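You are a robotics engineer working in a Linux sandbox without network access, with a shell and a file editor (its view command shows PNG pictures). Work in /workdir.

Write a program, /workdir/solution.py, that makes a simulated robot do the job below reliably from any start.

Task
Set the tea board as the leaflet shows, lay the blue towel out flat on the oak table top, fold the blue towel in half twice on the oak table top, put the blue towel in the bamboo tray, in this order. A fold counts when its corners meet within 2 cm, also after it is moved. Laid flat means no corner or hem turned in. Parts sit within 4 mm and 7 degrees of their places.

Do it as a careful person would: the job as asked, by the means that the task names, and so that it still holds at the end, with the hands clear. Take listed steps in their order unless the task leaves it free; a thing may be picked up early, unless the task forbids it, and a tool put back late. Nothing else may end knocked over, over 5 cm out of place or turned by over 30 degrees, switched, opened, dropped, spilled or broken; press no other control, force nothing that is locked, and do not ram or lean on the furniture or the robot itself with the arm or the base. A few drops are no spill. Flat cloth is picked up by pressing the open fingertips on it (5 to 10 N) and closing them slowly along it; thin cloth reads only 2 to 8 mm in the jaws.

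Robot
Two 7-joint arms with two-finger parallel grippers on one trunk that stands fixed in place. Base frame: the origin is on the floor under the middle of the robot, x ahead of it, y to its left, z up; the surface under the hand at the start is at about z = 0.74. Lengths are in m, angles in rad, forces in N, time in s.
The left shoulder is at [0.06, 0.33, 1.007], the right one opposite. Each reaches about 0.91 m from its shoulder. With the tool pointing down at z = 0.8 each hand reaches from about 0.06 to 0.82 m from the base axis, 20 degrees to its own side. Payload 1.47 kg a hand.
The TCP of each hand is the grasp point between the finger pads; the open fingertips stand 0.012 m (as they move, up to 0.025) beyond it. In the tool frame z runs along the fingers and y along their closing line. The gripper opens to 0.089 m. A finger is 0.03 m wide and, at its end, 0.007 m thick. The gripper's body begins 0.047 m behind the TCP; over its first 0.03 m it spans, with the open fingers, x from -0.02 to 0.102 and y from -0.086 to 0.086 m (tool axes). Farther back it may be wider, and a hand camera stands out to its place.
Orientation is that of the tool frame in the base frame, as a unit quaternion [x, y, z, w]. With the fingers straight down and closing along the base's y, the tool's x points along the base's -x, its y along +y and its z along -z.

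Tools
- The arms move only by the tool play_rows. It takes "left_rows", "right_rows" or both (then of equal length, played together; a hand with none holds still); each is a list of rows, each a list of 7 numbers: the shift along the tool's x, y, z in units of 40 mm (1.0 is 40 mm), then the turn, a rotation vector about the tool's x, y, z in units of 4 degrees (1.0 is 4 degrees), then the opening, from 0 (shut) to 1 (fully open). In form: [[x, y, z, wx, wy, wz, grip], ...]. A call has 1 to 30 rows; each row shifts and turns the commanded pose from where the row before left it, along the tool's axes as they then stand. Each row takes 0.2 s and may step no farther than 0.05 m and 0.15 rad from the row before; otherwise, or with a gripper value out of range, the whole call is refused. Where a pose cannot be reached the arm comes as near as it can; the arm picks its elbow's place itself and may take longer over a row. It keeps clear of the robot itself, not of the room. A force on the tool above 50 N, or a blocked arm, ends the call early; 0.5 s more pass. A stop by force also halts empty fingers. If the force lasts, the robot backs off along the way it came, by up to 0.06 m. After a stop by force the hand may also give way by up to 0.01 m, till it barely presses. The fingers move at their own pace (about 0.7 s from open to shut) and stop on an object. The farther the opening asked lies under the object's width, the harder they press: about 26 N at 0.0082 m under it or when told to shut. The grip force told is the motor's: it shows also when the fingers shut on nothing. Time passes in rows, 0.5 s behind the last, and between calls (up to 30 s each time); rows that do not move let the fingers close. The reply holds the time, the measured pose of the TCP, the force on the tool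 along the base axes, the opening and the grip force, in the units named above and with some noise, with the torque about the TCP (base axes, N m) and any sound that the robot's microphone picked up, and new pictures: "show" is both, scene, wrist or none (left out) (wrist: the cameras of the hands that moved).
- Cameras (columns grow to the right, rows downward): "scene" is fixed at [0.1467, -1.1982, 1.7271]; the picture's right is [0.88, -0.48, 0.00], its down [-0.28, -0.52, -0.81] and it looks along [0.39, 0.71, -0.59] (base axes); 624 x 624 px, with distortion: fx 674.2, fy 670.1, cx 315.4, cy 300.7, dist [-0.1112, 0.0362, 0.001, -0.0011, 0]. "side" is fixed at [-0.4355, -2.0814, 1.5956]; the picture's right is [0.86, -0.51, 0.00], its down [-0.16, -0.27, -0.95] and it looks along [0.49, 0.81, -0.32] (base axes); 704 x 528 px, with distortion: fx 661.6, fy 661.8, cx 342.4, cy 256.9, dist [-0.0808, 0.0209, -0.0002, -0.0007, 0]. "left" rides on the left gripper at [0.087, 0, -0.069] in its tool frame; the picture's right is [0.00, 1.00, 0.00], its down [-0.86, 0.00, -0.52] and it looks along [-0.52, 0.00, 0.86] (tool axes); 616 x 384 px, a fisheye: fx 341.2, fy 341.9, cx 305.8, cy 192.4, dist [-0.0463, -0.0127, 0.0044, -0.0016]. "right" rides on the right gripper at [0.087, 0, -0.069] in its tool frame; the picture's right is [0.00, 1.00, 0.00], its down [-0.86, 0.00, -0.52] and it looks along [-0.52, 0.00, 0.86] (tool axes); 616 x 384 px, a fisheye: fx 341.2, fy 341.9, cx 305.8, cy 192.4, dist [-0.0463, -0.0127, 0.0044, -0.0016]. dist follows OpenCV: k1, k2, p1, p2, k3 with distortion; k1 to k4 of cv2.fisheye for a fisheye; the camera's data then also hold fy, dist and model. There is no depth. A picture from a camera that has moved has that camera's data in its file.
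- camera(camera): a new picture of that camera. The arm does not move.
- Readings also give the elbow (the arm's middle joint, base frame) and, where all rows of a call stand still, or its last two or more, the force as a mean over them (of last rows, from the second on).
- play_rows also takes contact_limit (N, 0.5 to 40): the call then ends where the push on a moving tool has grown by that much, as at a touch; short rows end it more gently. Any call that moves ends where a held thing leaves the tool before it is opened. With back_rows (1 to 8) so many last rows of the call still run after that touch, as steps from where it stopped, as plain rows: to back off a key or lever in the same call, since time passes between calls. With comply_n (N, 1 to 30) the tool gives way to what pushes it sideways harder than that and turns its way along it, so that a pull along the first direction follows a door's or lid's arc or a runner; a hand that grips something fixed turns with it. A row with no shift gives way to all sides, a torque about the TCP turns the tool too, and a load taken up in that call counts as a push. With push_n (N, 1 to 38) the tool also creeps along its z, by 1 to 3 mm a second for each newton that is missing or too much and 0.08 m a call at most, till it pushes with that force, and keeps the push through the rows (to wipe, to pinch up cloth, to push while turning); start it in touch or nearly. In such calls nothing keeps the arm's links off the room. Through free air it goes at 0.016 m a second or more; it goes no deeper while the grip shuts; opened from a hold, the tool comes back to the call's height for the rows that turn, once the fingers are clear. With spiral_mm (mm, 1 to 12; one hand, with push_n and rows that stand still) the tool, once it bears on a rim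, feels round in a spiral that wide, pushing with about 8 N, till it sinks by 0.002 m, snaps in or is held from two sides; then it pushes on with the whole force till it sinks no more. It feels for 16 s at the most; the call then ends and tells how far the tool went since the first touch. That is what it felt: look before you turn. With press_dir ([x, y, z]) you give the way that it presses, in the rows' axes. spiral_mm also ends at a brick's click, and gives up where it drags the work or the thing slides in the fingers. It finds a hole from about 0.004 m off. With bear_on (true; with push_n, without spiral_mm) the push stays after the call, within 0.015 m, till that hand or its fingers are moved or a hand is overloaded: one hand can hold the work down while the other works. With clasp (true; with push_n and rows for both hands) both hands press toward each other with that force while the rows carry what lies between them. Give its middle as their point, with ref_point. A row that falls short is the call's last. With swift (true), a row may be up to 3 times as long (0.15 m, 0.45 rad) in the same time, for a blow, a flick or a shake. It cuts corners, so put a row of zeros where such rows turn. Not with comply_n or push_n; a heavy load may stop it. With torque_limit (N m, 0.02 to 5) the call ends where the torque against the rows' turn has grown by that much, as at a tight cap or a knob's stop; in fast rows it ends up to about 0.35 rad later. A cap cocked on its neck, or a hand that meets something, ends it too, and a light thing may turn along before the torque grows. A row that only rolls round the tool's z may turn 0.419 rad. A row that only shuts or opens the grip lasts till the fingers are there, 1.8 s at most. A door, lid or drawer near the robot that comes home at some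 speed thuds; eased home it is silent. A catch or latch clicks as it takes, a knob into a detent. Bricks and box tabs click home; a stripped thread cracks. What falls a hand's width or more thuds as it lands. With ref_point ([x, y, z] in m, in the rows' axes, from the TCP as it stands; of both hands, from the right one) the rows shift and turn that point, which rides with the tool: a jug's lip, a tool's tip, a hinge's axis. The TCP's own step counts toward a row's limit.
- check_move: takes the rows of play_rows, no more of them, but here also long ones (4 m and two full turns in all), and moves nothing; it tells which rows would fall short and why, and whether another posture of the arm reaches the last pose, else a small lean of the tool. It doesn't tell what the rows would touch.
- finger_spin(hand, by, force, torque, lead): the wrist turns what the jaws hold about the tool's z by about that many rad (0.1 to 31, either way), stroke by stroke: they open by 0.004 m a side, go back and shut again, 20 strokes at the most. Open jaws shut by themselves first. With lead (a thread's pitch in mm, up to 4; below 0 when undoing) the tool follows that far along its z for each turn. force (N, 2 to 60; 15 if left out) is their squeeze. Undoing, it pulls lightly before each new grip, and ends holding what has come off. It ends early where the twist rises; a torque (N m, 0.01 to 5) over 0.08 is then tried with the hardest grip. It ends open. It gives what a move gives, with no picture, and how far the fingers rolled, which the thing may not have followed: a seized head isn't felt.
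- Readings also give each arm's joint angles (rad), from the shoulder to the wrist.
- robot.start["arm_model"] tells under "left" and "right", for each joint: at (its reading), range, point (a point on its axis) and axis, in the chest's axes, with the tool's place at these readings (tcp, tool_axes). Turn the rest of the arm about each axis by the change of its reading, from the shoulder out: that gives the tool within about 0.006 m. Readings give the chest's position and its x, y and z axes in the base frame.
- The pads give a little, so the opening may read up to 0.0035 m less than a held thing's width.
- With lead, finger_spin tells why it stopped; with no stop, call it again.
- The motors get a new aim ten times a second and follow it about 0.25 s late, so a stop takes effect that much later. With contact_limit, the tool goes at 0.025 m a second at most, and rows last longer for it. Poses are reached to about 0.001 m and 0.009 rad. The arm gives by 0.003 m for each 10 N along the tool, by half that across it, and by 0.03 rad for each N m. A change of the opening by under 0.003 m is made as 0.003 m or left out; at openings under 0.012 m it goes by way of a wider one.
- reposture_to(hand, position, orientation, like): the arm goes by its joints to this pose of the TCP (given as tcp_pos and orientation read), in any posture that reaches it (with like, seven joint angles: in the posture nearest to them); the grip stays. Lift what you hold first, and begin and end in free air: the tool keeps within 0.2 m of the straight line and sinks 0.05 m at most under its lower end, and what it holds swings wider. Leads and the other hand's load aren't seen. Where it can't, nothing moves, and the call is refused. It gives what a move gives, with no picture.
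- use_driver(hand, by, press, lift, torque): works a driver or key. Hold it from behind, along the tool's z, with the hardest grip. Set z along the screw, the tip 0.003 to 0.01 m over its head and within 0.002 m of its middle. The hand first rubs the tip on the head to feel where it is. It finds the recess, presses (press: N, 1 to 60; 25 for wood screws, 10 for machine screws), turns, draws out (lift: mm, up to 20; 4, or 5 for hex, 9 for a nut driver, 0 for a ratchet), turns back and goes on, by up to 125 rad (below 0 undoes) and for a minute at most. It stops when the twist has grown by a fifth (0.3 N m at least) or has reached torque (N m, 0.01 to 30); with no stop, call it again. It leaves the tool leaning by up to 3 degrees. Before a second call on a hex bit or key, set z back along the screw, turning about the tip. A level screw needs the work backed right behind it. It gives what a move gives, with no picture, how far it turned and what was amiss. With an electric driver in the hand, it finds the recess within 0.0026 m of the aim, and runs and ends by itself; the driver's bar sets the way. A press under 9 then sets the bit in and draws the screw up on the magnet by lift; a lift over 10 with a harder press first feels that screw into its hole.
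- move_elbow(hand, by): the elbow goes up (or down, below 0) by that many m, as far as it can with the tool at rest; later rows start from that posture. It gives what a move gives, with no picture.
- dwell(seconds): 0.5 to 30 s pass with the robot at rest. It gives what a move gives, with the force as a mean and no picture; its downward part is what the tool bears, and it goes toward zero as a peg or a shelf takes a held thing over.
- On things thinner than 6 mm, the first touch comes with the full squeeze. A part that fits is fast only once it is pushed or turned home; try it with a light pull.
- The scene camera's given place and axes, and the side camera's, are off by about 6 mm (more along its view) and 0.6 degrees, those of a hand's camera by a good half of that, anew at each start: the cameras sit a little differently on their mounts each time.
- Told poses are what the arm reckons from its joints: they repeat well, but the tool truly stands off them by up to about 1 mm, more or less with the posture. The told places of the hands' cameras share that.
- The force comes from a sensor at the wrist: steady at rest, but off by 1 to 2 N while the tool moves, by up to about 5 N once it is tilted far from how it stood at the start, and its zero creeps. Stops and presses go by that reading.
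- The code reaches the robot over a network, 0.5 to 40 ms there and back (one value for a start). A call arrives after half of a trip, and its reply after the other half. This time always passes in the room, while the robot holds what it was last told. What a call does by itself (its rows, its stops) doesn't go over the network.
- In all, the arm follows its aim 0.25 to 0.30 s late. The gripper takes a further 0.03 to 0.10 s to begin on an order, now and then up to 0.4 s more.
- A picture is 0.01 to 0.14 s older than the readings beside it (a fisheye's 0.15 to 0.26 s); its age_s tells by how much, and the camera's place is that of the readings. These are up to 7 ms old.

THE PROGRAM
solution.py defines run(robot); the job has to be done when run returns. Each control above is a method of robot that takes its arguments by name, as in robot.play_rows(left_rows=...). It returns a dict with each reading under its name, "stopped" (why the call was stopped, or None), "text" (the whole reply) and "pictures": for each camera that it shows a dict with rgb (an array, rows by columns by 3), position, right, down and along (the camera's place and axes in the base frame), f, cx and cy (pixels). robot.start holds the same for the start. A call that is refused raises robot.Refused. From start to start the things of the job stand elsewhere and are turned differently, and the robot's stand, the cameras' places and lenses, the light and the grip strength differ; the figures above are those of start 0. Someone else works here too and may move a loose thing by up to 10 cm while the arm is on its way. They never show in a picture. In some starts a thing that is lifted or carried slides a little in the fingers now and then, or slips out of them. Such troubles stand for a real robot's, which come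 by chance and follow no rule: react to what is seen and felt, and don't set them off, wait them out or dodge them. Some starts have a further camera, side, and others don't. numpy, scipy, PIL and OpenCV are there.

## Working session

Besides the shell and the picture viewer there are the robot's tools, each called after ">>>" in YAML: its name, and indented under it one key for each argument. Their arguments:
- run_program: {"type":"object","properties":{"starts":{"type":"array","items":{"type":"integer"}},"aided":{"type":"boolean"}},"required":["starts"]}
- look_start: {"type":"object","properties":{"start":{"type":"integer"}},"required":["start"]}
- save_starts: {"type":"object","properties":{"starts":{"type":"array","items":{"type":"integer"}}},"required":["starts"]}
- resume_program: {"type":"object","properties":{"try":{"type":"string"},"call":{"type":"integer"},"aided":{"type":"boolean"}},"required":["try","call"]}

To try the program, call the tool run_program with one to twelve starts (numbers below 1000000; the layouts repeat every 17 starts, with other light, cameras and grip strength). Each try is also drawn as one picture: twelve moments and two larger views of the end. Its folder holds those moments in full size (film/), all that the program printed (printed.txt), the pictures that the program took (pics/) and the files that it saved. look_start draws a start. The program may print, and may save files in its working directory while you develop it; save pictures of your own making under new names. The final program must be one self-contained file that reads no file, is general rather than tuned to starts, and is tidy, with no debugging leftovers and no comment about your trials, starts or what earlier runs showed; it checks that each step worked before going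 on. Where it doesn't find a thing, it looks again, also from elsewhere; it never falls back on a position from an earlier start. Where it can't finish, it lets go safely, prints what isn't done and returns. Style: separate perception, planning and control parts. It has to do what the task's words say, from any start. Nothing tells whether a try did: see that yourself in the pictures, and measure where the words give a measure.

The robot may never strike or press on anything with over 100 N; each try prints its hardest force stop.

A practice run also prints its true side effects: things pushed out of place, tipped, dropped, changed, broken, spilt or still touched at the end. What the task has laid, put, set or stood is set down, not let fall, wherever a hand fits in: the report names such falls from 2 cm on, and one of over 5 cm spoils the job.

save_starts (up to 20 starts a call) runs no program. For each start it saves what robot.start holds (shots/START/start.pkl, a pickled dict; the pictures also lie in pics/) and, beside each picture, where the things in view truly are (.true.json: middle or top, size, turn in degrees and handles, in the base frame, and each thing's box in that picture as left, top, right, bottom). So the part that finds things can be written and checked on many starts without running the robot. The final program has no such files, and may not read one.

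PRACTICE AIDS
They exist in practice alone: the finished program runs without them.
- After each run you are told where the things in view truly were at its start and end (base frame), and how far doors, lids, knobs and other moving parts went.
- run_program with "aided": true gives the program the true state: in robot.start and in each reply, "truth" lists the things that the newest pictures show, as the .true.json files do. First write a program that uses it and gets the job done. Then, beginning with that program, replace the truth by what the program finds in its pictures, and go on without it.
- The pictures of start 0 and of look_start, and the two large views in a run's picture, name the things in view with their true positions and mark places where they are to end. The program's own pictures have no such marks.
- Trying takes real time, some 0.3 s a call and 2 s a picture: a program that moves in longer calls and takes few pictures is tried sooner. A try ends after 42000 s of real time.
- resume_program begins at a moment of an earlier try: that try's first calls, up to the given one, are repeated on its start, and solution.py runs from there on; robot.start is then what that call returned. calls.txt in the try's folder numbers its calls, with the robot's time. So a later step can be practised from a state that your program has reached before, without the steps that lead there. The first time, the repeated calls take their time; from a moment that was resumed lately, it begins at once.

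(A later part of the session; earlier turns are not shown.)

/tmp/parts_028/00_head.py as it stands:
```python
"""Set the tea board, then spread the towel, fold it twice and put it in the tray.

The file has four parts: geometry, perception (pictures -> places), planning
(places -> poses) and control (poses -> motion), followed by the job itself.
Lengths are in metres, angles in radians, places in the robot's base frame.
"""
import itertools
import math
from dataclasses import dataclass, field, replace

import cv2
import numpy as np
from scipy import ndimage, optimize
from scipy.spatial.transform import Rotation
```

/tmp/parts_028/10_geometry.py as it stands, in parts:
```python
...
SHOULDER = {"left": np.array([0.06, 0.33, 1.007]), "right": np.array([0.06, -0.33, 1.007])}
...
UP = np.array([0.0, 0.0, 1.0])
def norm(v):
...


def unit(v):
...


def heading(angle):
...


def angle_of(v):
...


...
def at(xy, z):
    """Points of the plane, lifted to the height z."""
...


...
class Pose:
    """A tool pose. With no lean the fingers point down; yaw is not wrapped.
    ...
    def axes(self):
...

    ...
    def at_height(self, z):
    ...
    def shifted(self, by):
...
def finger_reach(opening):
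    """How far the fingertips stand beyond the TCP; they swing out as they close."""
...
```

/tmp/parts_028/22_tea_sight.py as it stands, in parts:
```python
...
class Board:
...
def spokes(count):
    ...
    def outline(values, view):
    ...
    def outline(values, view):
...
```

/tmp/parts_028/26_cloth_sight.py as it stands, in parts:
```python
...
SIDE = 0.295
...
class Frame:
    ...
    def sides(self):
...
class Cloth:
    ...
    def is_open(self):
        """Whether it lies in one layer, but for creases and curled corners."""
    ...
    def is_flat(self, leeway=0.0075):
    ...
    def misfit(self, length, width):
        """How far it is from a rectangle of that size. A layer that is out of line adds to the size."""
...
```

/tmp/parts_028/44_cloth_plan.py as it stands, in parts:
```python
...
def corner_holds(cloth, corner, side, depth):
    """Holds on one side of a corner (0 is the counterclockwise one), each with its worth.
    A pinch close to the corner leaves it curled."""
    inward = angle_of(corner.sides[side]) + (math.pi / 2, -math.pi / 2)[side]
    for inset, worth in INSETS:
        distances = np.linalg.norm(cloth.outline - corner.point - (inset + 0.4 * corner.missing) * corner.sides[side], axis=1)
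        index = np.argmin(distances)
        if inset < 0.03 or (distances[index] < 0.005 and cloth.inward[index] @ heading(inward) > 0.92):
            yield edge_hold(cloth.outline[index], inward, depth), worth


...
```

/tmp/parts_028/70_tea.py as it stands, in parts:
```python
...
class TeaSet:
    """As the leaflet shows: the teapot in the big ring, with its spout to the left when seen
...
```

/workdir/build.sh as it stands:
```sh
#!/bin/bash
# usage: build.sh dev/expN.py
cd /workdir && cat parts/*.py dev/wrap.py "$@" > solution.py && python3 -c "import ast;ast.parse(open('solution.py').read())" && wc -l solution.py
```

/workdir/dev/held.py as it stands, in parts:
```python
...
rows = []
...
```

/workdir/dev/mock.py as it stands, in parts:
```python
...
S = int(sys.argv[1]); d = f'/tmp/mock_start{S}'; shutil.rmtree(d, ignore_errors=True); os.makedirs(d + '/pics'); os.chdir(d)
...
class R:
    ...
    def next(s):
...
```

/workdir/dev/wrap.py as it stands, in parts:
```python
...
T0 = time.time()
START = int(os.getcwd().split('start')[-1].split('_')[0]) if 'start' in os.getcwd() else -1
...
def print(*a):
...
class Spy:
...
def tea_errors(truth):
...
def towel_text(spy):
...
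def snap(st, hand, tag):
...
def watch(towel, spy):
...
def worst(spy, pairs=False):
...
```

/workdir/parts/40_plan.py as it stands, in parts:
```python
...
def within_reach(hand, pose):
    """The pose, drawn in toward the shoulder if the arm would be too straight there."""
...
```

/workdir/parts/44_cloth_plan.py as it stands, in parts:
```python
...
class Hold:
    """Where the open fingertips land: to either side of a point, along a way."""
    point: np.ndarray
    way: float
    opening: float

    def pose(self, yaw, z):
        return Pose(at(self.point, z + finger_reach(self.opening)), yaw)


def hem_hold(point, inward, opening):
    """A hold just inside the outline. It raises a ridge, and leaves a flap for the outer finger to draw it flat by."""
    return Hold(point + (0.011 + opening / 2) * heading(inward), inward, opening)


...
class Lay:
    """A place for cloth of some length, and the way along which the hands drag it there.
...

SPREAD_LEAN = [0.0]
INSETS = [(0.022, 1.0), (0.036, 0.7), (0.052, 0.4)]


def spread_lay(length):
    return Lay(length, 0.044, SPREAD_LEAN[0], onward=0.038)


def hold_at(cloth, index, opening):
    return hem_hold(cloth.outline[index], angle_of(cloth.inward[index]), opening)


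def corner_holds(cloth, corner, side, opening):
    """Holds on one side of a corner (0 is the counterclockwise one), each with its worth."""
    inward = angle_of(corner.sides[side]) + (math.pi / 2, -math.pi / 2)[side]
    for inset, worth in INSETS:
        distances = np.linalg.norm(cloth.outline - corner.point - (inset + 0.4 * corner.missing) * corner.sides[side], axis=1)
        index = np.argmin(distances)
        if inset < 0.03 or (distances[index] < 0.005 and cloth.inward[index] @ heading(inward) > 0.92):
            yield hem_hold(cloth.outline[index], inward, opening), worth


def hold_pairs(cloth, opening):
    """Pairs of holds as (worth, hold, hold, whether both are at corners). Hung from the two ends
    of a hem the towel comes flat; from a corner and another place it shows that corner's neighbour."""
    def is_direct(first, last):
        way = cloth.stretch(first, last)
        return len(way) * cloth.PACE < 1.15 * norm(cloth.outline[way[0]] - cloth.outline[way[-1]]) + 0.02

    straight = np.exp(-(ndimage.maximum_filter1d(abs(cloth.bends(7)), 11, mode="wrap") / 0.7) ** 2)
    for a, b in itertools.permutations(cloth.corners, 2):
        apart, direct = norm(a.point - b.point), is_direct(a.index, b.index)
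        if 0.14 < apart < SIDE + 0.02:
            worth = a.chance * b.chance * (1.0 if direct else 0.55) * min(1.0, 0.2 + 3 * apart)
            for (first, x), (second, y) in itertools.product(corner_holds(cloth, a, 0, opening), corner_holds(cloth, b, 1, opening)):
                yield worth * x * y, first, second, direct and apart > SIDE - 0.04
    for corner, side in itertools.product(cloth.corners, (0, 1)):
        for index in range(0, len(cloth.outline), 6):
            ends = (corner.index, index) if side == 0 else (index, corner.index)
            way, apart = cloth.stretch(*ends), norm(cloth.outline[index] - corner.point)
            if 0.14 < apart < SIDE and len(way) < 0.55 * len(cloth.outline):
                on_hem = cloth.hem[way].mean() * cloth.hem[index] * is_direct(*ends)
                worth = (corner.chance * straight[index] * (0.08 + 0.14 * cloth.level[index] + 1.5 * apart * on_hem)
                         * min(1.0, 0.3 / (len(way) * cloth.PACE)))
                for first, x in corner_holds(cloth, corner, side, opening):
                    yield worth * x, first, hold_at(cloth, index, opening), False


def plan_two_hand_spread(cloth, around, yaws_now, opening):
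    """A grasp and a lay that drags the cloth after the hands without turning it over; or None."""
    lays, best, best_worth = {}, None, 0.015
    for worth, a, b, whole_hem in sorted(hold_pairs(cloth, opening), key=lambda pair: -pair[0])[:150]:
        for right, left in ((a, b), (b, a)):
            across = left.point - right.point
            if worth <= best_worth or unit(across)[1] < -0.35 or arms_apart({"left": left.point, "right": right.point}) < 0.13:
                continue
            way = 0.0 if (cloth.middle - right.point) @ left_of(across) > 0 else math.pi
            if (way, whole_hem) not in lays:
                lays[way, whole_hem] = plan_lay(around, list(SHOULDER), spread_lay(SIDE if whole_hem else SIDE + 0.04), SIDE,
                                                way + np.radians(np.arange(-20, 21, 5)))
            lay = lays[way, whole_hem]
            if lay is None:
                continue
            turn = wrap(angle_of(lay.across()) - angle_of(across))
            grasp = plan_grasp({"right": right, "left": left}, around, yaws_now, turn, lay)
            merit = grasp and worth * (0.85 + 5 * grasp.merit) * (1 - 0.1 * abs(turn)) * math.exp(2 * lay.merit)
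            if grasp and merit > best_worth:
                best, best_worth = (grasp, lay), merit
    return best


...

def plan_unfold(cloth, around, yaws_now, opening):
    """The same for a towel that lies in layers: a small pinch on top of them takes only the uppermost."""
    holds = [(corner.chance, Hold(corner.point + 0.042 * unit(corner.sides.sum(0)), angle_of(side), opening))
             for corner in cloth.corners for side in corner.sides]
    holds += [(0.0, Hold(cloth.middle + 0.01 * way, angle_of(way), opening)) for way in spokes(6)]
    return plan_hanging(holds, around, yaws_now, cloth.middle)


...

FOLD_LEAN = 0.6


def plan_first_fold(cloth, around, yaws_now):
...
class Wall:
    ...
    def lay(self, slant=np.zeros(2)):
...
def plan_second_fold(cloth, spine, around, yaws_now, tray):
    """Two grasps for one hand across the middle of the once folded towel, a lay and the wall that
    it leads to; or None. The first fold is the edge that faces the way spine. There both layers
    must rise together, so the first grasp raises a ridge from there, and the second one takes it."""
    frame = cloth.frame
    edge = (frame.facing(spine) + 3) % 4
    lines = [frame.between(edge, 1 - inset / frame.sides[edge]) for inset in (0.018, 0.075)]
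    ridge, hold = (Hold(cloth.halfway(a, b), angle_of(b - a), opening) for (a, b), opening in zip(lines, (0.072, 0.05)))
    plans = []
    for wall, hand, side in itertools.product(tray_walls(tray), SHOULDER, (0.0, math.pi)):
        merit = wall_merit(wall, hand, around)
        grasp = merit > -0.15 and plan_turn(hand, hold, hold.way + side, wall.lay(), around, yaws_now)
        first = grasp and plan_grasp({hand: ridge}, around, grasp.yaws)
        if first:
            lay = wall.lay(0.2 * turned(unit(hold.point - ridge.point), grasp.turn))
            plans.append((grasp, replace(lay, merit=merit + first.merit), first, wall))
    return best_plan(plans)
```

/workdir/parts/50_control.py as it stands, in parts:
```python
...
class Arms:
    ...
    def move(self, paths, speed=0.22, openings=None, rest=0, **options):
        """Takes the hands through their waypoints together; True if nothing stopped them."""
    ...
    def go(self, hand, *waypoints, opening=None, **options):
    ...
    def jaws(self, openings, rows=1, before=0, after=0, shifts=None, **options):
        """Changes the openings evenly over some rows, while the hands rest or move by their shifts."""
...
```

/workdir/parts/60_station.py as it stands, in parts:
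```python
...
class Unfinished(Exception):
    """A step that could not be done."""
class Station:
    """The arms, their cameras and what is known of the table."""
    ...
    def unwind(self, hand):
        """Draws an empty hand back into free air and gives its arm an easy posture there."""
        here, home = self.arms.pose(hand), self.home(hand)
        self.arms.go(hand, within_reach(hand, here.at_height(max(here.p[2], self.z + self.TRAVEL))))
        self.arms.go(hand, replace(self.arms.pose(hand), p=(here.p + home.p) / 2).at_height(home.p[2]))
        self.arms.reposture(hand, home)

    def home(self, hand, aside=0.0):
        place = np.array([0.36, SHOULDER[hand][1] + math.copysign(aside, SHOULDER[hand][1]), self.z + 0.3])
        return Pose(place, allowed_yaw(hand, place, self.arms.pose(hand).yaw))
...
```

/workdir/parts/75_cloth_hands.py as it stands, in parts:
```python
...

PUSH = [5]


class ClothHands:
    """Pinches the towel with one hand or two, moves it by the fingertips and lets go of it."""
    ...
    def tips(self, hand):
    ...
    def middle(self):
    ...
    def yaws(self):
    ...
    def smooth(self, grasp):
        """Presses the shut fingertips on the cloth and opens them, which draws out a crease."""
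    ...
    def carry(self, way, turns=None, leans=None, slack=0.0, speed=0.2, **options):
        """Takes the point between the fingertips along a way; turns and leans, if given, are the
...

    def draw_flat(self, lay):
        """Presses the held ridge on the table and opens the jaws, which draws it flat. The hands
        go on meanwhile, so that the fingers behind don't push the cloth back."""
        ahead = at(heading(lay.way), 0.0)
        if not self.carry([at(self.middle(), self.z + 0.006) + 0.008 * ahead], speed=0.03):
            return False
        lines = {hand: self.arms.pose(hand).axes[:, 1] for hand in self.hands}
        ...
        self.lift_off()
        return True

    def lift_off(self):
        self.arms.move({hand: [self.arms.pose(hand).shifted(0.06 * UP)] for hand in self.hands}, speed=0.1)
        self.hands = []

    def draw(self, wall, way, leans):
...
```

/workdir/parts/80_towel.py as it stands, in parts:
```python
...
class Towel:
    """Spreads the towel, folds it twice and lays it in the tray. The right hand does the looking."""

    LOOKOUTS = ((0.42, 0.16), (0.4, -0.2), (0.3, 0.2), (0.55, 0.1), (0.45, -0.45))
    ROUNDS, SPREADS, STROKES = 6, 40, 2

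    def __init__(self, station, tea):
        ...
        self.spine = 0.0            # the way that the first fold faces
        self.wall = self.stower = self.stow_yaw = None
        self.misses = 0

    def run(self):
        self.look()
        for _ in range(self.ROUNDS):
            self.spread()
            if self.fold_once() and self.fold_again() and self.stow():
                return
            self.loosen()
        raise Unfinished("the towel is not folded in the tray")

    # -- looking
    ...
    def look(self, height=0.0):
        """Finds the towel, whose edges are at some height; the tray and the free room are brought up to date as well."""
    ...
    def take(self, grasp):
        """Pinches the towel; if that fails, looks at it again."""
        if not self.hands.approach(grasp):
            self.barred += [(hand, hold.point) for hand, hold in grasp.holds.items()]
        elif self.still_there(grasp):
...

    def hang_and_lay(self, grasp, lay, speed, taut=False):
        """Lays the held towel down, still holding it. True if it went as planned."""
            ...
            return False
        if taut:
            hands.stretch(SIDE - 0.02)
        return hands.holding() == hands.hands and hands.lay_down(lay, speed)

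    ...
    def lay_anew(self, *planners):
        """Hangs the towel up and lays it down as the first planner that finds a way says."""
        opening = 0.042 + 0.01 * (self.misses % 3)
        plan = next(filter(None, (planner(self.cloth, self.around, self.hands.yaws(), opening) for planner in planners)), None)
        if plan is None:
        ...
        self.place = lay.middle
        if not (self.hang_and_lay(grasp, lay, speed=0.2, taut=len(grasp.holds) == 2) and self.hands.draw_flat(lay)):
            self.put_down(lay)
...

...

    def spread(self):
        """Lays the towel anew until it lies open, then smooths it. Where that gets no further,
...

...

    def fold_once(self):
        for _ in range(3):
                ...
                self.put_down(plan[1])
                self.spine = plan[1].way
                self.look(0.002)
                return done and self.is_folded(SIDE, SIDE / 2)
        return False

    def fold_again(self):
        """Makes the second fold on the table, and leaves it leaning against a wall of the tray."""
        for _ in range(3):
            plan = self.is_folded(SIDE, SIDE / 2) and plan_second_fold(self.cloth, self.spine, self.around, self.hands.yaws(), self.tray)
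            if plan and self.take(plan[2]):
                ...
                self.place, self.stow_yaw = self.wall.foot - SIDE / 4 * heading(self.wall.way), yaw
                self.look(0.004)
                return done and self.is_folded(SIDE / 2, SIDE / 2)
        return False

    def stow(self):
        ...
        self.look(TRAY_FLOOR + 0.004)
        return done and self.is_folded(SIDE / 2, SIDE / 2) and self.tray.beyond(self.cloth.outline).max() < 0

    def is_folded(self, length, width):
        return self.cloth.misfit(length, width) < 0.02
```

```bash
cd /workdir; cp -r parts old/parts_029; python3 - <<'EOF'
import re
p='/workdir/parts/44_cloth_plan.py'; s=open(p).read()
def rep(a,b,n=1):
    global s
    assert s.count(a)>=1,(a,s.count(a))
    s=s.replace(a,b) if n==0 else s.replace(a,b,n)
rep('''    """Where the open fingertips land: to either side of a point, along a way."""
    point: np.ndarray
    way: float
    opening: float

    def pose(self, yaw, z):
        return Pose(at(self.point, z + finger_reach(self.opening)), yaw)


def hem_hold(point, inward, opening):
    """A hold just inside the outline. It raises a ridge, and leaves a flap for the outer finger to draw it flat by."""
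    return Hold(point + (0.011 + opening / 2) * heading(inward), inward, opening)
''','''    """Where the open fingertips land: to either side of a point, along a way. With a tilt the
    hand leans, so that the finger behind bears too when it lands beside the cloth."""
    point: np.ndarray
    way: float
    opening: float
    tilt: float = 0.0

    def pose(self, yaw, z):
        pose = Pose(at(self.point, z), yaw, self.tilt * heading(self.way))
        return pose.shifted(-finger_reach(self.opening) * pose.axes[:, 2])


def edge_hold(point, inward, depth):
    """One finger lands on the table beside the outline, the other at some depth within it."""
    return Hold(point + (depth - 0.012) / 2 * heading(inward), inward, depth + 0.012, 0.03)
''')
rep('''SPREAD_LEAN = [0.0]
INSETS = [(0.022, 1.0), (0.036, 0.7), (0.052, 0.4)]


def spread_lay(length):
    return Lay(length, 0.044, SPREAD_LEAN[0], onward=0.038)


def hold_at(cloth, index, opening):
    return hem_hold(cloth.outline[index], angle_of(cloth.inward[index]), opening)


def corner_holds(cloth, corner, side, opening):''','''INSETS = [(0.022, 1.0), (0.036, 0.7), (0.052, 0.4)]


def spread_lay(length):
    return Lay(length, 0.028, 0.0, onward=0.024)


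def hold_at(cloth, index, depth):
    return edge_hold(cloth.outline[index], angle_of(cloth.inward[index]), depth)


def corner_holds(cloth, corner, side, depth):''')
rep("yield hem_hold(cloth.outline[index], inward, opening), worth","yield edge_hold(cloth.outline[index], inward, depth), worth")
a=s.index('def hold_pairs'); b=s.index('def plan_unfold')
s=s[:a]+s[a:b].replace('opening','depth').replace('right.point}) < 0.13','right.point}) < 0.115')+s[b:]
rep('''def plan_unfold(cloth, around, yaws_now, opening):
    """The same for a towel that lies in layers: a small pinch on top of them takes only the uppermost."""
    holds = [(corner.chance, Hold(corner.point + 0.042 * unit(corner.sides.sum(0)), angle_of(side), opening))
             for corner in cloth.corners for side in corner.sides]
    holds += [(0.0, Hold(cloth.middle + 0.01 * way, angle_of(way), opening)) for way in spokes(6)]''',
'''def plan_unfold(open_side, cloth, around, yaws_now, opening):
    """The same for a towel that lies in layers, which are thought to be loose toward open_side.
    A small pinch on top of them takes only the uppermost."""
    holds = [(unit(corner.point - cloth.middle) @ heading(open_side),
              Hold(corner.point + 0.042 * unit(corner.sides.sum(0)), angle_of(side), opening))
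             for corner in cloth.corners for side in corner.sides]
    holds += [(-1.0, Hold(cloth.middle + 0.01 * way, angle_of(way), opening)) for way in spokes(6)]''')
rep("for inset in (0.018, 0.075)]","for inset in (0.018, SECOND[0])]")
rep("FOLD_LEAN = 0.6\n","FOLD_LEAN = 0.6\nSECOND = [0.075]\n")
open(p,'w').write(s)

p='/workdir/parts/75_cloth_hands.py'; s=open(p).read()
rep('''PUSH = [5]


''','')
a=s.index('    def draw_flat'); b=s.index('    def lift_off')
s=s[:a]+'''    def tip_over(self, way):
        """Lets go of an edge that was dragged along a way. It is left standing, and would be tucked
        under if pressed as it is; so the shut fingertips tip it inward first, and then draw it flat."""
        if not self.carry([at(self.middle()[:2] + 0.005 * heading(way), self.z + 0.006)], speed=0.03):
            return False
        poses = {hand: self.arms.pose(hand).shifted((self.z - self.tips(hand)[2]) * UP) for hand in self.hands}
        lines = {hand: unit(at(pose.axes[:, 1], 0.0)) for hand, pose in poses.items()}
        outs = {hand: line * np.sign(line[:2] @ heading(way)) for hand, line in lines.items()}

        def through(*stops, **options):
            self.arms.move({hand: [poses[hand].shifted(out * outs[hand] + height * UP) for out, height in stops]
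                            for hand in self.hands}, **options)

        self.arms.jaws(dict.fromkeys(self.hands, 0.03), rows=2)
        through((0.0, 0.028), (0.018, 0.028), speed=0.1)
        through((0.018, 0.028), openings=dict.fromkeys(self.hands, 0.0), rest=1)
        self.seen("released")
        through((0.017, 0.021), (-0.01, 0.006), speed=0.035, rest=1)
        self.seen("tipped")
        self.arms.jaws(dict.fromkeys(self.hands, 0.0), rows=4, before=3, push_n=4, shifts={hand: 0.022 * out for hand, out in outs.items()})
        self.lift_off()
        self.seen("flat")
        return True

    def seen(self, tag):
        pass

'''+s[b:]
rep('''    def lift_off(self):
        self.arms.move({hand: [self.arms.pose(hand).shifted(0.06 * UP)] for hand in self.hands}, speed=0.1)
        self.hands = []
''','''    def lift_off(self):
        self.arms.move({hand: [self.arms.pose(hand).shifted(0.06 * UP)] for hand in self.hands}, speed=0.1)
''')
open(p,'w').write(s)

p='/workdir/parts/60_station.py'; s=open(p).read()
rep('''        here, home = self.arms.pose(hand), self.home(hand)
        self.arms.go(hand, within_reach(hand, here.at_height(max(here.p[2], self.z + self.TRAVEL))))
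''','''        here, home = self.arms.pose(hand), self.home(hand)
        level, out = max(here.p[2], self.z + self.TRAVEL), (here.p - SHOULDER[hand])[:2]
        if not self.arms.go(hand, within_reach(hand, here.at_height(level))) and norm(out) < 0.36:
            roomier = Pose(at(SHOULDER[hand][:2] + 0.36 * unit(out), self.arms.pose(hand).p[2] + 0.02), home.yaw)
            if self.arms.go(hand, roomier, speed=0.025, contact_limit=4):
                self.arms.go(hand, roomier.at_height(level))
''')
open(p,'w').write(s)

p='/workdir/parts/00_head.py'; s=open(p).read()
rep("from dataclasses import dataclass, field, replace\n","from dataclasses import dataclass, field, replace\nfrom functools import partial\n")
open(p,'w').write(s)

p='/workdir/parts/80_towel.py'; s=open(p).read()
rep('''    ROUNDS, SPREADS, STROKES = 6, 40, 2
''','''    PATIENCE = 70           # how often the towel is taken up before it is folded as it lies
    STROKES = 2
''')
rep('''        self.wall = self.stower = self.stow_yaw = None
        self.misses = 0

    def run(self):
        self.look()
        for _ in range(self.ROUNDS):
            self.spread()
            if self.fold_once() and self.fold_again() and self.stow():
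                return
            self.loosen()
        raise Unfinished("the towel is not folded in the tray")
''','''        self.open_side = 0.0        # and the way that the towel's own corners lie in the folded towel
        self.wall = self.stower = self.stow_yaw = None
        self.takes = self.misses = 0

    def run(self):
        self.look()
        while True:
            self.spread()
            if self.fold_once() and self.fold_again() and self.stow():
                return
            if self.takes >= self.PATIENCE:
                raise Unfinished("the towel is not folded in the tray")
            self.loosen()

    def leeway(self, least):
        """What the checks let pass; it doubles over the last third of the patience."""
        return least * np.interp(self.takes / self.PATIENCE, (0.67, 1.0), (1.0, 2.0))
''')
rep('''        """Pinches the towel; if that fails, looks at it again."""
''','''        """Pinches the towel; if that fails, looks at it again."""
        self.takes += 1
''')
rep('''    def hang_and_lay(self, grasp, lay, speed, taut=False):''','''    def hang_and_lay(self, grasp, lay, speed):''')
rep('''        if taut:
''','''        if len(hands.hands) == 2:
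''')
rep('''        opening = 0.042 + 0.01 * (self.misses % 3)
        plan = next(filter(None, (planner(self.cloth, self.around, self.hands.yaws(), opening) for planner in planners)), None)''',
'''        depth = 0.036 + 0.012 * (self.misses % 3)
        plan = next(filter(None, (planner(self.cloth, self.around, self.hands.yaws(), depth) for planner in planners)), None)''')
rep('''self.hang_and_lay(grasp, lay, speed=0.2, taut=len(grasp.holds) == 2) and self.hands.draw_flat(lay)''','''self.hang_and_lay(grasp, lay, speed=0.2) and self.hands.tip_over(lay.way)''')
a=s.index('    def spread(self)'); b=s.index('    def fold_once')
s=s[:a]+'''    def unfolding(self):
        """The planner for a towel in layers; each time it is asked for, it tries another side."""
        planner = partial(plan_unfold, self.open_side)
        self.open_side += 2.0
        return planner

    def spread(self):
        """Lays the towel anew until it lies open, then smooths it. Where that gets no further,
        it is hung from one tip."""
        best, stalled, strokes = 0.0, 0.0, 0
        while not self.cloth.is_flat(self.leeway(0.0075)):
            cloth = self.cloth
            if cloth.is_open() and strokes < self.STROKES and self.smooth(self.leeway(0.0075)):
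                strokes += 1
                continue
            if self.takes >= self.PATIENCE:
                raise Unfinished("the towel did not come flat")
            if not self.misses:
                stalled = 0.0 if cloth.area > best + 0.004 else stalled + np.interp(cloth.area / SIDE ** 2, (0.7, 0.9), (1.0, 0.25))
                best = max(best, cloth.area)
            planners = [plan_two_hand_spread, plan_one_hand_spread, self.unfolding()]
            if stalled >= 2 or self.misses >= 3:
                planners.insert(0, planners[1 if cloth.area > 0.55 * SIDE ** 2 or self.takes % 2 else 2])
                best, stalled = 0.0, 0.0
            if self.lay_anew(*planners):
                strokes = 0

    def loosen(self):
        """Undoes a fold that is not good enough, or moves an open towel that could not be folded where it lay."""
        unfold = self.unfolding()
        for _ in range(3):
            if self.lay_anew(plan_two_hand_spread if self.cloth.is_open() else unfold, plan_one_hand_spread, unfold):
                return

'''+s[b:]
rep('''                self.spine = plan[1].way
                self.look(0.002)
                return done and self.is_folded(SIDE, SIDE / 2)''','''                self.spine, self.open_side = plan[1].way, plan[1].way + math.pi
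                self.look(0.002)
                return done and self.is_folded(SIDE, SIDE / 2, 0.01)''')
rep("plan = self.is_folded(SIDE, SIDE / 2) and","plan = self.is_folded(SIDE, SIDE / 2, 0.014) and")
rep('''                self.look(0.004)
                return done and self.is_folded(SIDE / 2, SIDE / 2)''','''                self.open_side = angle_of(-heading(self.wall.way) - heading(self.spine + grasp.turn))
                self.look(0.004)
                return done and self.is_folded(SIDE / 2, SIDE / 2, 0.013)''')
rep("return done and self.is_folded(SIDE / 2, SIDE / 2) and self.tray","return done and self.is_folded(SIDE / 2, SIDE / 2, 0.009) and self.tray")
rep('''    def is_folded(self, length, width):
        return self.cloth.misfit(length, width) < 0.02''','''    def is_folded(self, length, width, leeway):
        return self.cloth.misfit(length, width) < self.leeway(leeway)''')
open(p,'w').write(s)
EOF
grep -n "self.hands = \[\]" parts/75_cloth_hands.py; cat dev/mock.py | head -90
```

```text
14:        self.hands = []
164:        self.hands = []
"""Kinematic stand-in for the robot with a drawn table; catches Python errors. usage: mock.py START [state]"""
import sys, os, pickle, json, shutil, numpy as np, cv2
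from scipy.spatial.transform import Rotation
S = int(sys.argv[1]); d = f'/tmp/mock_start{S}'; shutil.rmtree(d, ignore_errors=True); os.makedirs(d + '/pics'); os.chdir(d)
G = {}; exec(compile(open('/workdir/solution.py').read(), 'solution.py', 'exec'), G)
sys.path.insert(0, '/workdir/dev')
import glob
truth = []
for f in glob.glob(f'/workdir/shots/{S}/pics/*.true.json'):
    for t in json.load(open(f))['things']:
        if not any(o['name'] == t['name'] and o.get('centre') == t.get('centre') for o in truth): truth.append(t)
tw = [t for t in truth if t['name'] == 'blue towel'][0]; cx, cy, _ = [t for t in truth if t['name'] == 'oak table top'][0]['top']
SHAPES = [[(0, .18), (-.1, -.05), (0, -.18), (.03, 0)], [(0, .18), (-.1, -.05), (0, -.18), (.1, -.05)], [(-.146, .146), (-.146, -.146), (.146, -.146), (.146, .146)]]
LAYS = []
_lay = G['ClothHands'].lay_down
def lay_down(self, lay, speed): LAYS.append(lay); return _lay(self, lay, speed)
G['ClothHands'].lay_down = lay_down
class R:
    class Refused(Exception): pass
    def __init__(s):
        s.start = pickle.load(open(f'/workdir/shots/{S}/start.pkl', 'rb')); s.start['truth'] = truth; s.r = dict(s.start); s.n = 0; s.stage = -1; s.shut = False; s.next()
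        s.r['stopped'] = None; s.r['text'] = ''
    def next(s):
        s.stage += 1; m = np.array([cx - .15, cy + .09])
        sq = np.array(SHAPES[2])
        if os.environ.get("STAGE") and s.stage == 0: s.stage = int(os.environ["STAGE"])
        if s.stage == 0: s.poly = m + np.array([(0, .12), (-.08, 0.04), (-.06, -.03), (0, -.08), (.06, -.03), (.08, .04)]); C = [m, m, m, s.poly[0]]
        elif s.stage == 1: s.poly = m + np.array([(0.0, .18), (-.1, -.08), (0, -.18), (.1, -.08)]) @ np.array([[.8, -.6], [.6, .8]]); C = [m, s.poly[2], m, s.poly[0]]
        elif s.stage == 2: s.poly = m + sq * [0.7, 1]; C = [s.poly[0], s.poly[1], m, m]
        elif s.stage == 3: s.poly = (LAYS[-1].middle + G['turned'](sq, LAYS[-1].way)) if LAYS else m + sq; C = s.poly
        elif s.stage in (4, 5): s.poly = LAYS[-1].middle + G['turned'](sq * [.5, 1], LAYS[-1].way) if s.stage == 4 else s.poly; C = s.poly[[0, 1, 1, 0]]
        elif s.stage == 6: s.poly = LAYS[-1].middle + G['turned'](sq * .5 + [.05, 0], LAYS[-1].way); C = s.poly[[0] * 4]
        else: s.poly = np.array([cx - .185, cy + .35]) + sq * .5; C = s.poly[[0] * 4]
        tw['own_corners'] = [[*p, 0.741] for p in np.array(C).tolist()]; tw['lies_open'] = 1.0 if s.stage == 3 else 0.5
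    def play_rows(s, left_rows=None, right_rows=None, **k):
        s.r = dict(s.r)
        assert not (left_rows and right_rows) or len(left_rows) == len(right_rows)
        was = s.shut
        for h, rows in (('left', left_rows), ('right', right_rows)):
            if not rows: continue
            assert 1 <= len(rows) <= 30
            p = np.array(s.r[h + '_tcp_pos']); M = Rotation.from_quat(s.r[h + '_orientation'])
            for r in rows:
                assert np.linalg.norm(r[:3]) * .04 <= .0501 and np.radians(np.linalg.norm(r[3:6]) * 4) <= .1501 and 0 <= r[6] <= 1, r
                p = p + M.apply(np.array(r[:3]) * .04); M = M * Rotation.from_rotvec(np.radians(np.array(r[3:6]) * 4))
                assert p[2] > 0.75, p
            s.r[h + '_tcp_pos'] = np.round(p, 4).tolist(); s.r[h + '_orientation'] = M.as_quat().tolist(); s.r[h + '_opening'] = max(0.002, rows[-1][6] * .089); s.r[h + '_elbow'] = (G['SHOULDER'][h] + [0, 0, .3]).tolist()
            s.shut = rows[-1][6] == 0 and (s.shut or 'push_n' in k or (s.stage >= 5 and rows[0][6] > 0.3))
            st = G['arm_stretch'](h, G['Pose'].from_axes(p, M.as_matrix(), 0))
            if st > 0.64: print('STRETCH', h, p, st)
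        if was and not s.shut: s.next()
        s.r['time'] += 0.5 + 0.2 * len(left_rows or right_rows)
        return s.r
    def reposture_to(s, hand, position, orientation, like=None):
        s.r = dict(s.r); s.r[hand + '_tcp_pos'] = position; s.r[hand + '_orientation'] = orientation; return s.r
    def move_elbow(s, **k): return s.r
    def dwell(s, **k): return s.r
    def check_move(s, **k): return {'text': 'every row is in reach'}
    def camera(s, camera):
        pic = dict(s.start['pictures'][camera]); pic['rgb'] = np.full((384, 616, 3), (180, 140, 90), np.uint8)
        v = G['View'](pic, G['Pose'].from_axes(s.r[camera + '_tcp_pos'], Rotation.from_quat(s.r[camera + '_orientation']).as_matrix(), 0), 0.089, np.zeros(6))
        pts = np.vstack([np.linspace(a, b, 20) for a, b in zip(s.poly, np.roll(s.poly, -1, 0))])
        cv2.fillPoly(pic['rgb'], [np.round(v.project(G['at'](pts, .742))).astype(np.int32)], (50, 75, 130))
        s.n += 1; cv2.imwrite('pics/%03d_%s.png' % (s.n, camera), pic['rgb'][..., ::-1])
        return {'pictures': {camera: pic}, 'truth': truth}
def mock_tea(tea):
    b = [t for t in truth if t['name'] == 'tea board'][0]
    tea.board = B = G['Board'](G['at'](b['centre'][:2], 0.74), np.radians(b['yaw']))
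    tea.placed = [G['Thing'](G['POT'], B.point(G['POT_SEAT']), 1, B.yaw + np.pi / 2)] + [G['Thing'](G['CUP'], B.point(c)) for c in G['CUP_SEATS']]
    M = G['MAP_GRID']; tea.station.table.top = (abs(M[..., 0] - cx) < .32) & (abs(M[..., 1] - cy) < .505)
    T = tea.station.table; T.add = lambda *a: None; T.top &= ~((M[..., 0] > cx + .12) & (M[..., 1] < cy)); T.seen[:] = True; T.oak, T.other = T.top * 1.0, ~T.top * 1.0
G['MOCK_TEA'] = mock_tea
G['find_tray'] = lambda *a: G['Tray'](np.array([cx - .185, cy + .35]), 0.0, 1.0)
G['fit_tray'] = lambda *a: G['Tray'](np.array([cx - .185, cy + .35]), 0.0, 1.0)
G['run'](R()); print(''.join(l[:170].split('open 0.')[0].split('open 1.')[0].rstrip() + '\n' for l in open('log.txt') if len(sys.argv) < 3 or l.startswith(('Trace', '  File', 'FOLD', 'STOW')) or 'Error' in l or (' hang' in l and 'lay' in l)))
```

```bash
cd /workdir; cat > dev/exp20.py <<'EOF'
BUDGET = 5400
def run(robot):
    spy = Spy(robot); st = Station(spy); spy.station = st
    tea = TeaSet(st); mock = 'mock' in os.getcwd()
    try:
        if mock: MOCK_TEA(tea)
        else: tea.run()
        print('RESULT', tea_errors(spy.truth), 'real', time.time() - T0)
        spy.cloth = True
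        towel = Towel(st, tea); watch(towel, spy); H = towel.hands
        k = START // 17; S = {'n': 0}
        INSETS[:] = [[(0.022, 1.0), (0.036, 0.7), (0.052, 0.4)], [(0.042, 1.0), (0.032, 0.7), (0.022, 0.4)]][k % 2]
        SECOND[0] = [0.075, 0.062][k // 2 % 2]
        print('VARIANT', INSETS[0][0], SECOND[0])
        look, lay_anew = towel.look, towel.lay_anew
        def limited(*a):
            if time.time() - T0 > BUDGET + 900 * (towel.stage in ('1', '2', '3')): raise Unfinished('time')
            return look(*a)
        towel.look = limited
        def anew(*a):
            S['n'] += 1; print('LAY', S['n'], 'v'); towel.stage = 's' if towel.cloth.area > 0.55 * SIDE ** 2 else ''
            r = lay_anew(*a); towel.stage = ''
            return r
        towel.lay_anew = anew
        def seen(tag):
            print('    ' + tag, towel_text(spy))
            if towel.stage and tag != 'flat': [snap(st, h, 's' + tag) for h in H.hands]
        H.seen = seen
        def after(name, tag):
            f = getattr(H, name)
            def g(*a, **kw):
                r = f(*a, **kw)
                if towel.stage in ('1', '2'): [snap(st, h, towel.stage + tag) for h in H.hands]
                return r
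            setattr(H, name, g)
        towel.stage = ''
        after('pinch', 'pinched'); after('shift_grip', 'shifted'); after('lay_down', 'laid')
        def step(name, stage, tag, size):
            f = getattr(towel, name)
            def g():
                if stage == '1': print('SPREAD call', spy.n, towel_text(spy))
                towel.stage = stage; ok = f(); towel.stage = ''
                print(tag, ok, worst(spy, stage == '1'), 'call', spy.n, 'misfit %.1f' % (1000 * towel.cloth.misfit(size, SIDE / 2)), towel_text(spy))
                return ok
            setattr(towel, name, g)
        step('fold_once', '1', 'FOLD1', SIDE); step('fold_again', '2', 'FOLD2', SIDE / 2); step('stow', '3', 'STOWED', SIDE / 2)
        while True:
            towel.run(); print('DONE real', time.time() - T0)
            if mock or time.time() - T0 > BUDGET - 1500: break
            towel.loosen()
    except Exception as e:
        print(traceback.format_exc() if not isinstance(e, Unfinished) else ''); print('FAILED', repr(e))
    print('real', time.time() - T0)
EOF
python3 - <<'EOF'
p='/workdir/dev/mock.py'; s=open(p).read()
s=s.replace("(s.shut or 'push_n' in k or","(s.shut or ('push_n' in k and rows[0][6] > 0) or")
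open(p,'w').write(s)
p='/workdir/dev/held.py'; s=open(p).read()
open(p,'w').write(s)
EOF
./build.sh dev/exp20.py; for s in 0 3; do timeout 500 python3 dev/mock.py $s 2>&1 | cut -c1-170 | tail -42; done
```

```text
2399 solution.py
  TAKE True turn 0.00 merit 0.029 {'right': ([0.606, -0.125], 180, -4.71), 'left': ([0.606, 0.123], -180, 1.57)}
    hang True lay [ 0.58  -0.025] way 0 merit -0.120
    lay_down True
    released
   SNAP sreleased pics/010_right.png 0.002
   SNAP sreleased pics/011_left.png 0.002
    tipped
   SNAP stipped pics/012_right.png 0.002
   SNAP stipped pics/013_left.png 0.002
    flat
LOOK call 62 t 105 real 5 area 1.00 whole 1 open 1 flat 1 sides [292 294 292 294] gaps [1 2 2 1] rag 2 |
SPREAD call 62
    still_there True
    pinch True {'right': 0.002, 'left': 0.002} call 69
   SNAP 1pinched pics/017_right.png 0.002
   SNAP 1pinched pics/018_left.png 0.002
  TAKE True turn 0.09 merit 0.029 {'right': ([0.56, -0.146], 0, -4.71), 'left': ([0.56, 0.097], 0, 1.57)}
    hang True lay [ 0.53  -0.045] way 5 merit -0.045
    lay_down True
   SNAP 1laid pics/019_right.png 0.002
   SNAP 1laid pics/020_left.png 0.002
LOOK call 80 t 134 real 6 area 0.50 whole 1 open 0 flat 0 sides [292 146 291 146] gaps [2 1 3 1] rag 2 |
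FOLD1 True 0.0 call 80 misfit 3.6
    still_there True
    pinch True {'left': 0.002} call 85
   SNAP 2pinched pics/023_left.png 0.002
  TAKE True turn 0.00 merit 0.030 {'left': ([0.587, -0.06], 95, 3.23)}
    shift_grip True {'left': 0.002} call 91
   SNAP 2shifted pics/024_left.png 0.002
    hang True lay [0.48  0.034] way 90 merit 0.030
    lay_down True
   SNAP 2laid pics/025_left.png 0.002
    draw True
LOOK call 100 t 166 real 6 area 0.25 whole 1 open 0 flat 0 sides [145 145 145 146] gaps [2 1 1 2] rag 2 |
FOLD2 True 0.0 call 100 misfit 2.0
    scoop True {'left': 0.002} call 105
    draw True
LOOK call 110 t 186 real 7 area 0.24 whole 1 open 0 flat 0 sides [144 144 144 143] gaps [3 1 1 2] rag 2 |
STOWED True 0.0 call 110 misfit 4.0
DONE real 6.7706568241119385
real 6.770672798156738

  TAKE True turn -0.00 merit 0.015 {'right': ([0.275, 0.079], 1, -1.56), 'left': ([0.275, 0.322], -2, 4.68)}
    hang True lay [0.41 0.2 ] way 180 merit -0.132
    lay_down True
    released
   SNAP sreleased pics/009_right.png 0.002
   SNAP sreleased pics/010_left.png 0.002
    tipped
   SNAP stipped pics/011_right.png 0.002
   SNAP stipped pics/012_left.png 0.002
    flat
LOOK call 60 t 100 real 5 area 1.00 whole 1 open 1 flat 1 sides [294 291 293 295] gaps [2 2 1 3] rag 2 |
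SPREAD call 60
    still_there True
    pinch True {'right': 0.002, 'left': 0.002} call 67
   SNAP 1pinched pics/016_right.png 0.002
   SNAP 1pinched pics/017_left.png 0.002
  TAKE True turn 0.00 merit 0.030 {'right': ([0.39, 0.078], 0, -1.57), 'left': ([0.39, 0.322], 0, 4.71)}
    hang True lay [0.43 0.2 ] way 0 merit -0.098
    lay_down True
   SNAP 1laid pics/018_right.png 0.002
   SNAP 1laid pics/019_left.png 0.002
LOOK call 78 t 125 real 6 area 0.50 whole 1 open 0 flat 0 sides [291 145 291 147] gaps [2 1 1 1] rag 1 |
FOLD1 True 0.0 call 78 misfit 4.0
    still_there True
    pinch True {'left': 0.002} call 83
   SNAP 2pinched pics/022_left.png 0.002
  TAKE True turn 0.00 merit 0.030 {'left': ([0.485, 0.18], 90, 3.14)}
    shift_grip True {'left': 0.002} call 89
   SNAP 2shifted pics/023_left.png 0.002
    hang True lay [0.33  0.234] way 90 merit 0.030
    lay_down True
   SNAP 2laid pics/024_left.png 0.002
    draw True
LOOK call 98 t 158 real 6 area 0.25 whole 1 open 0 flat 0 sides [146 146 145 145] gaps [1 2 1 1] rag 1 |
FOLD2 True 0.0 call 98 misfit 2.0
    scoop True {'left': 0.002} call 103
    draw True
LOOK call 108 t 179 real 7 area 0.24 whole 1 open 0 flat 0 sides [143 144 144 144] gaps [2 2 1 3] rag 2 |
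STOWED True 0.0 call 108 misfit 4.3
DONE real 6.794484615325928
real 6.794498920440674
```

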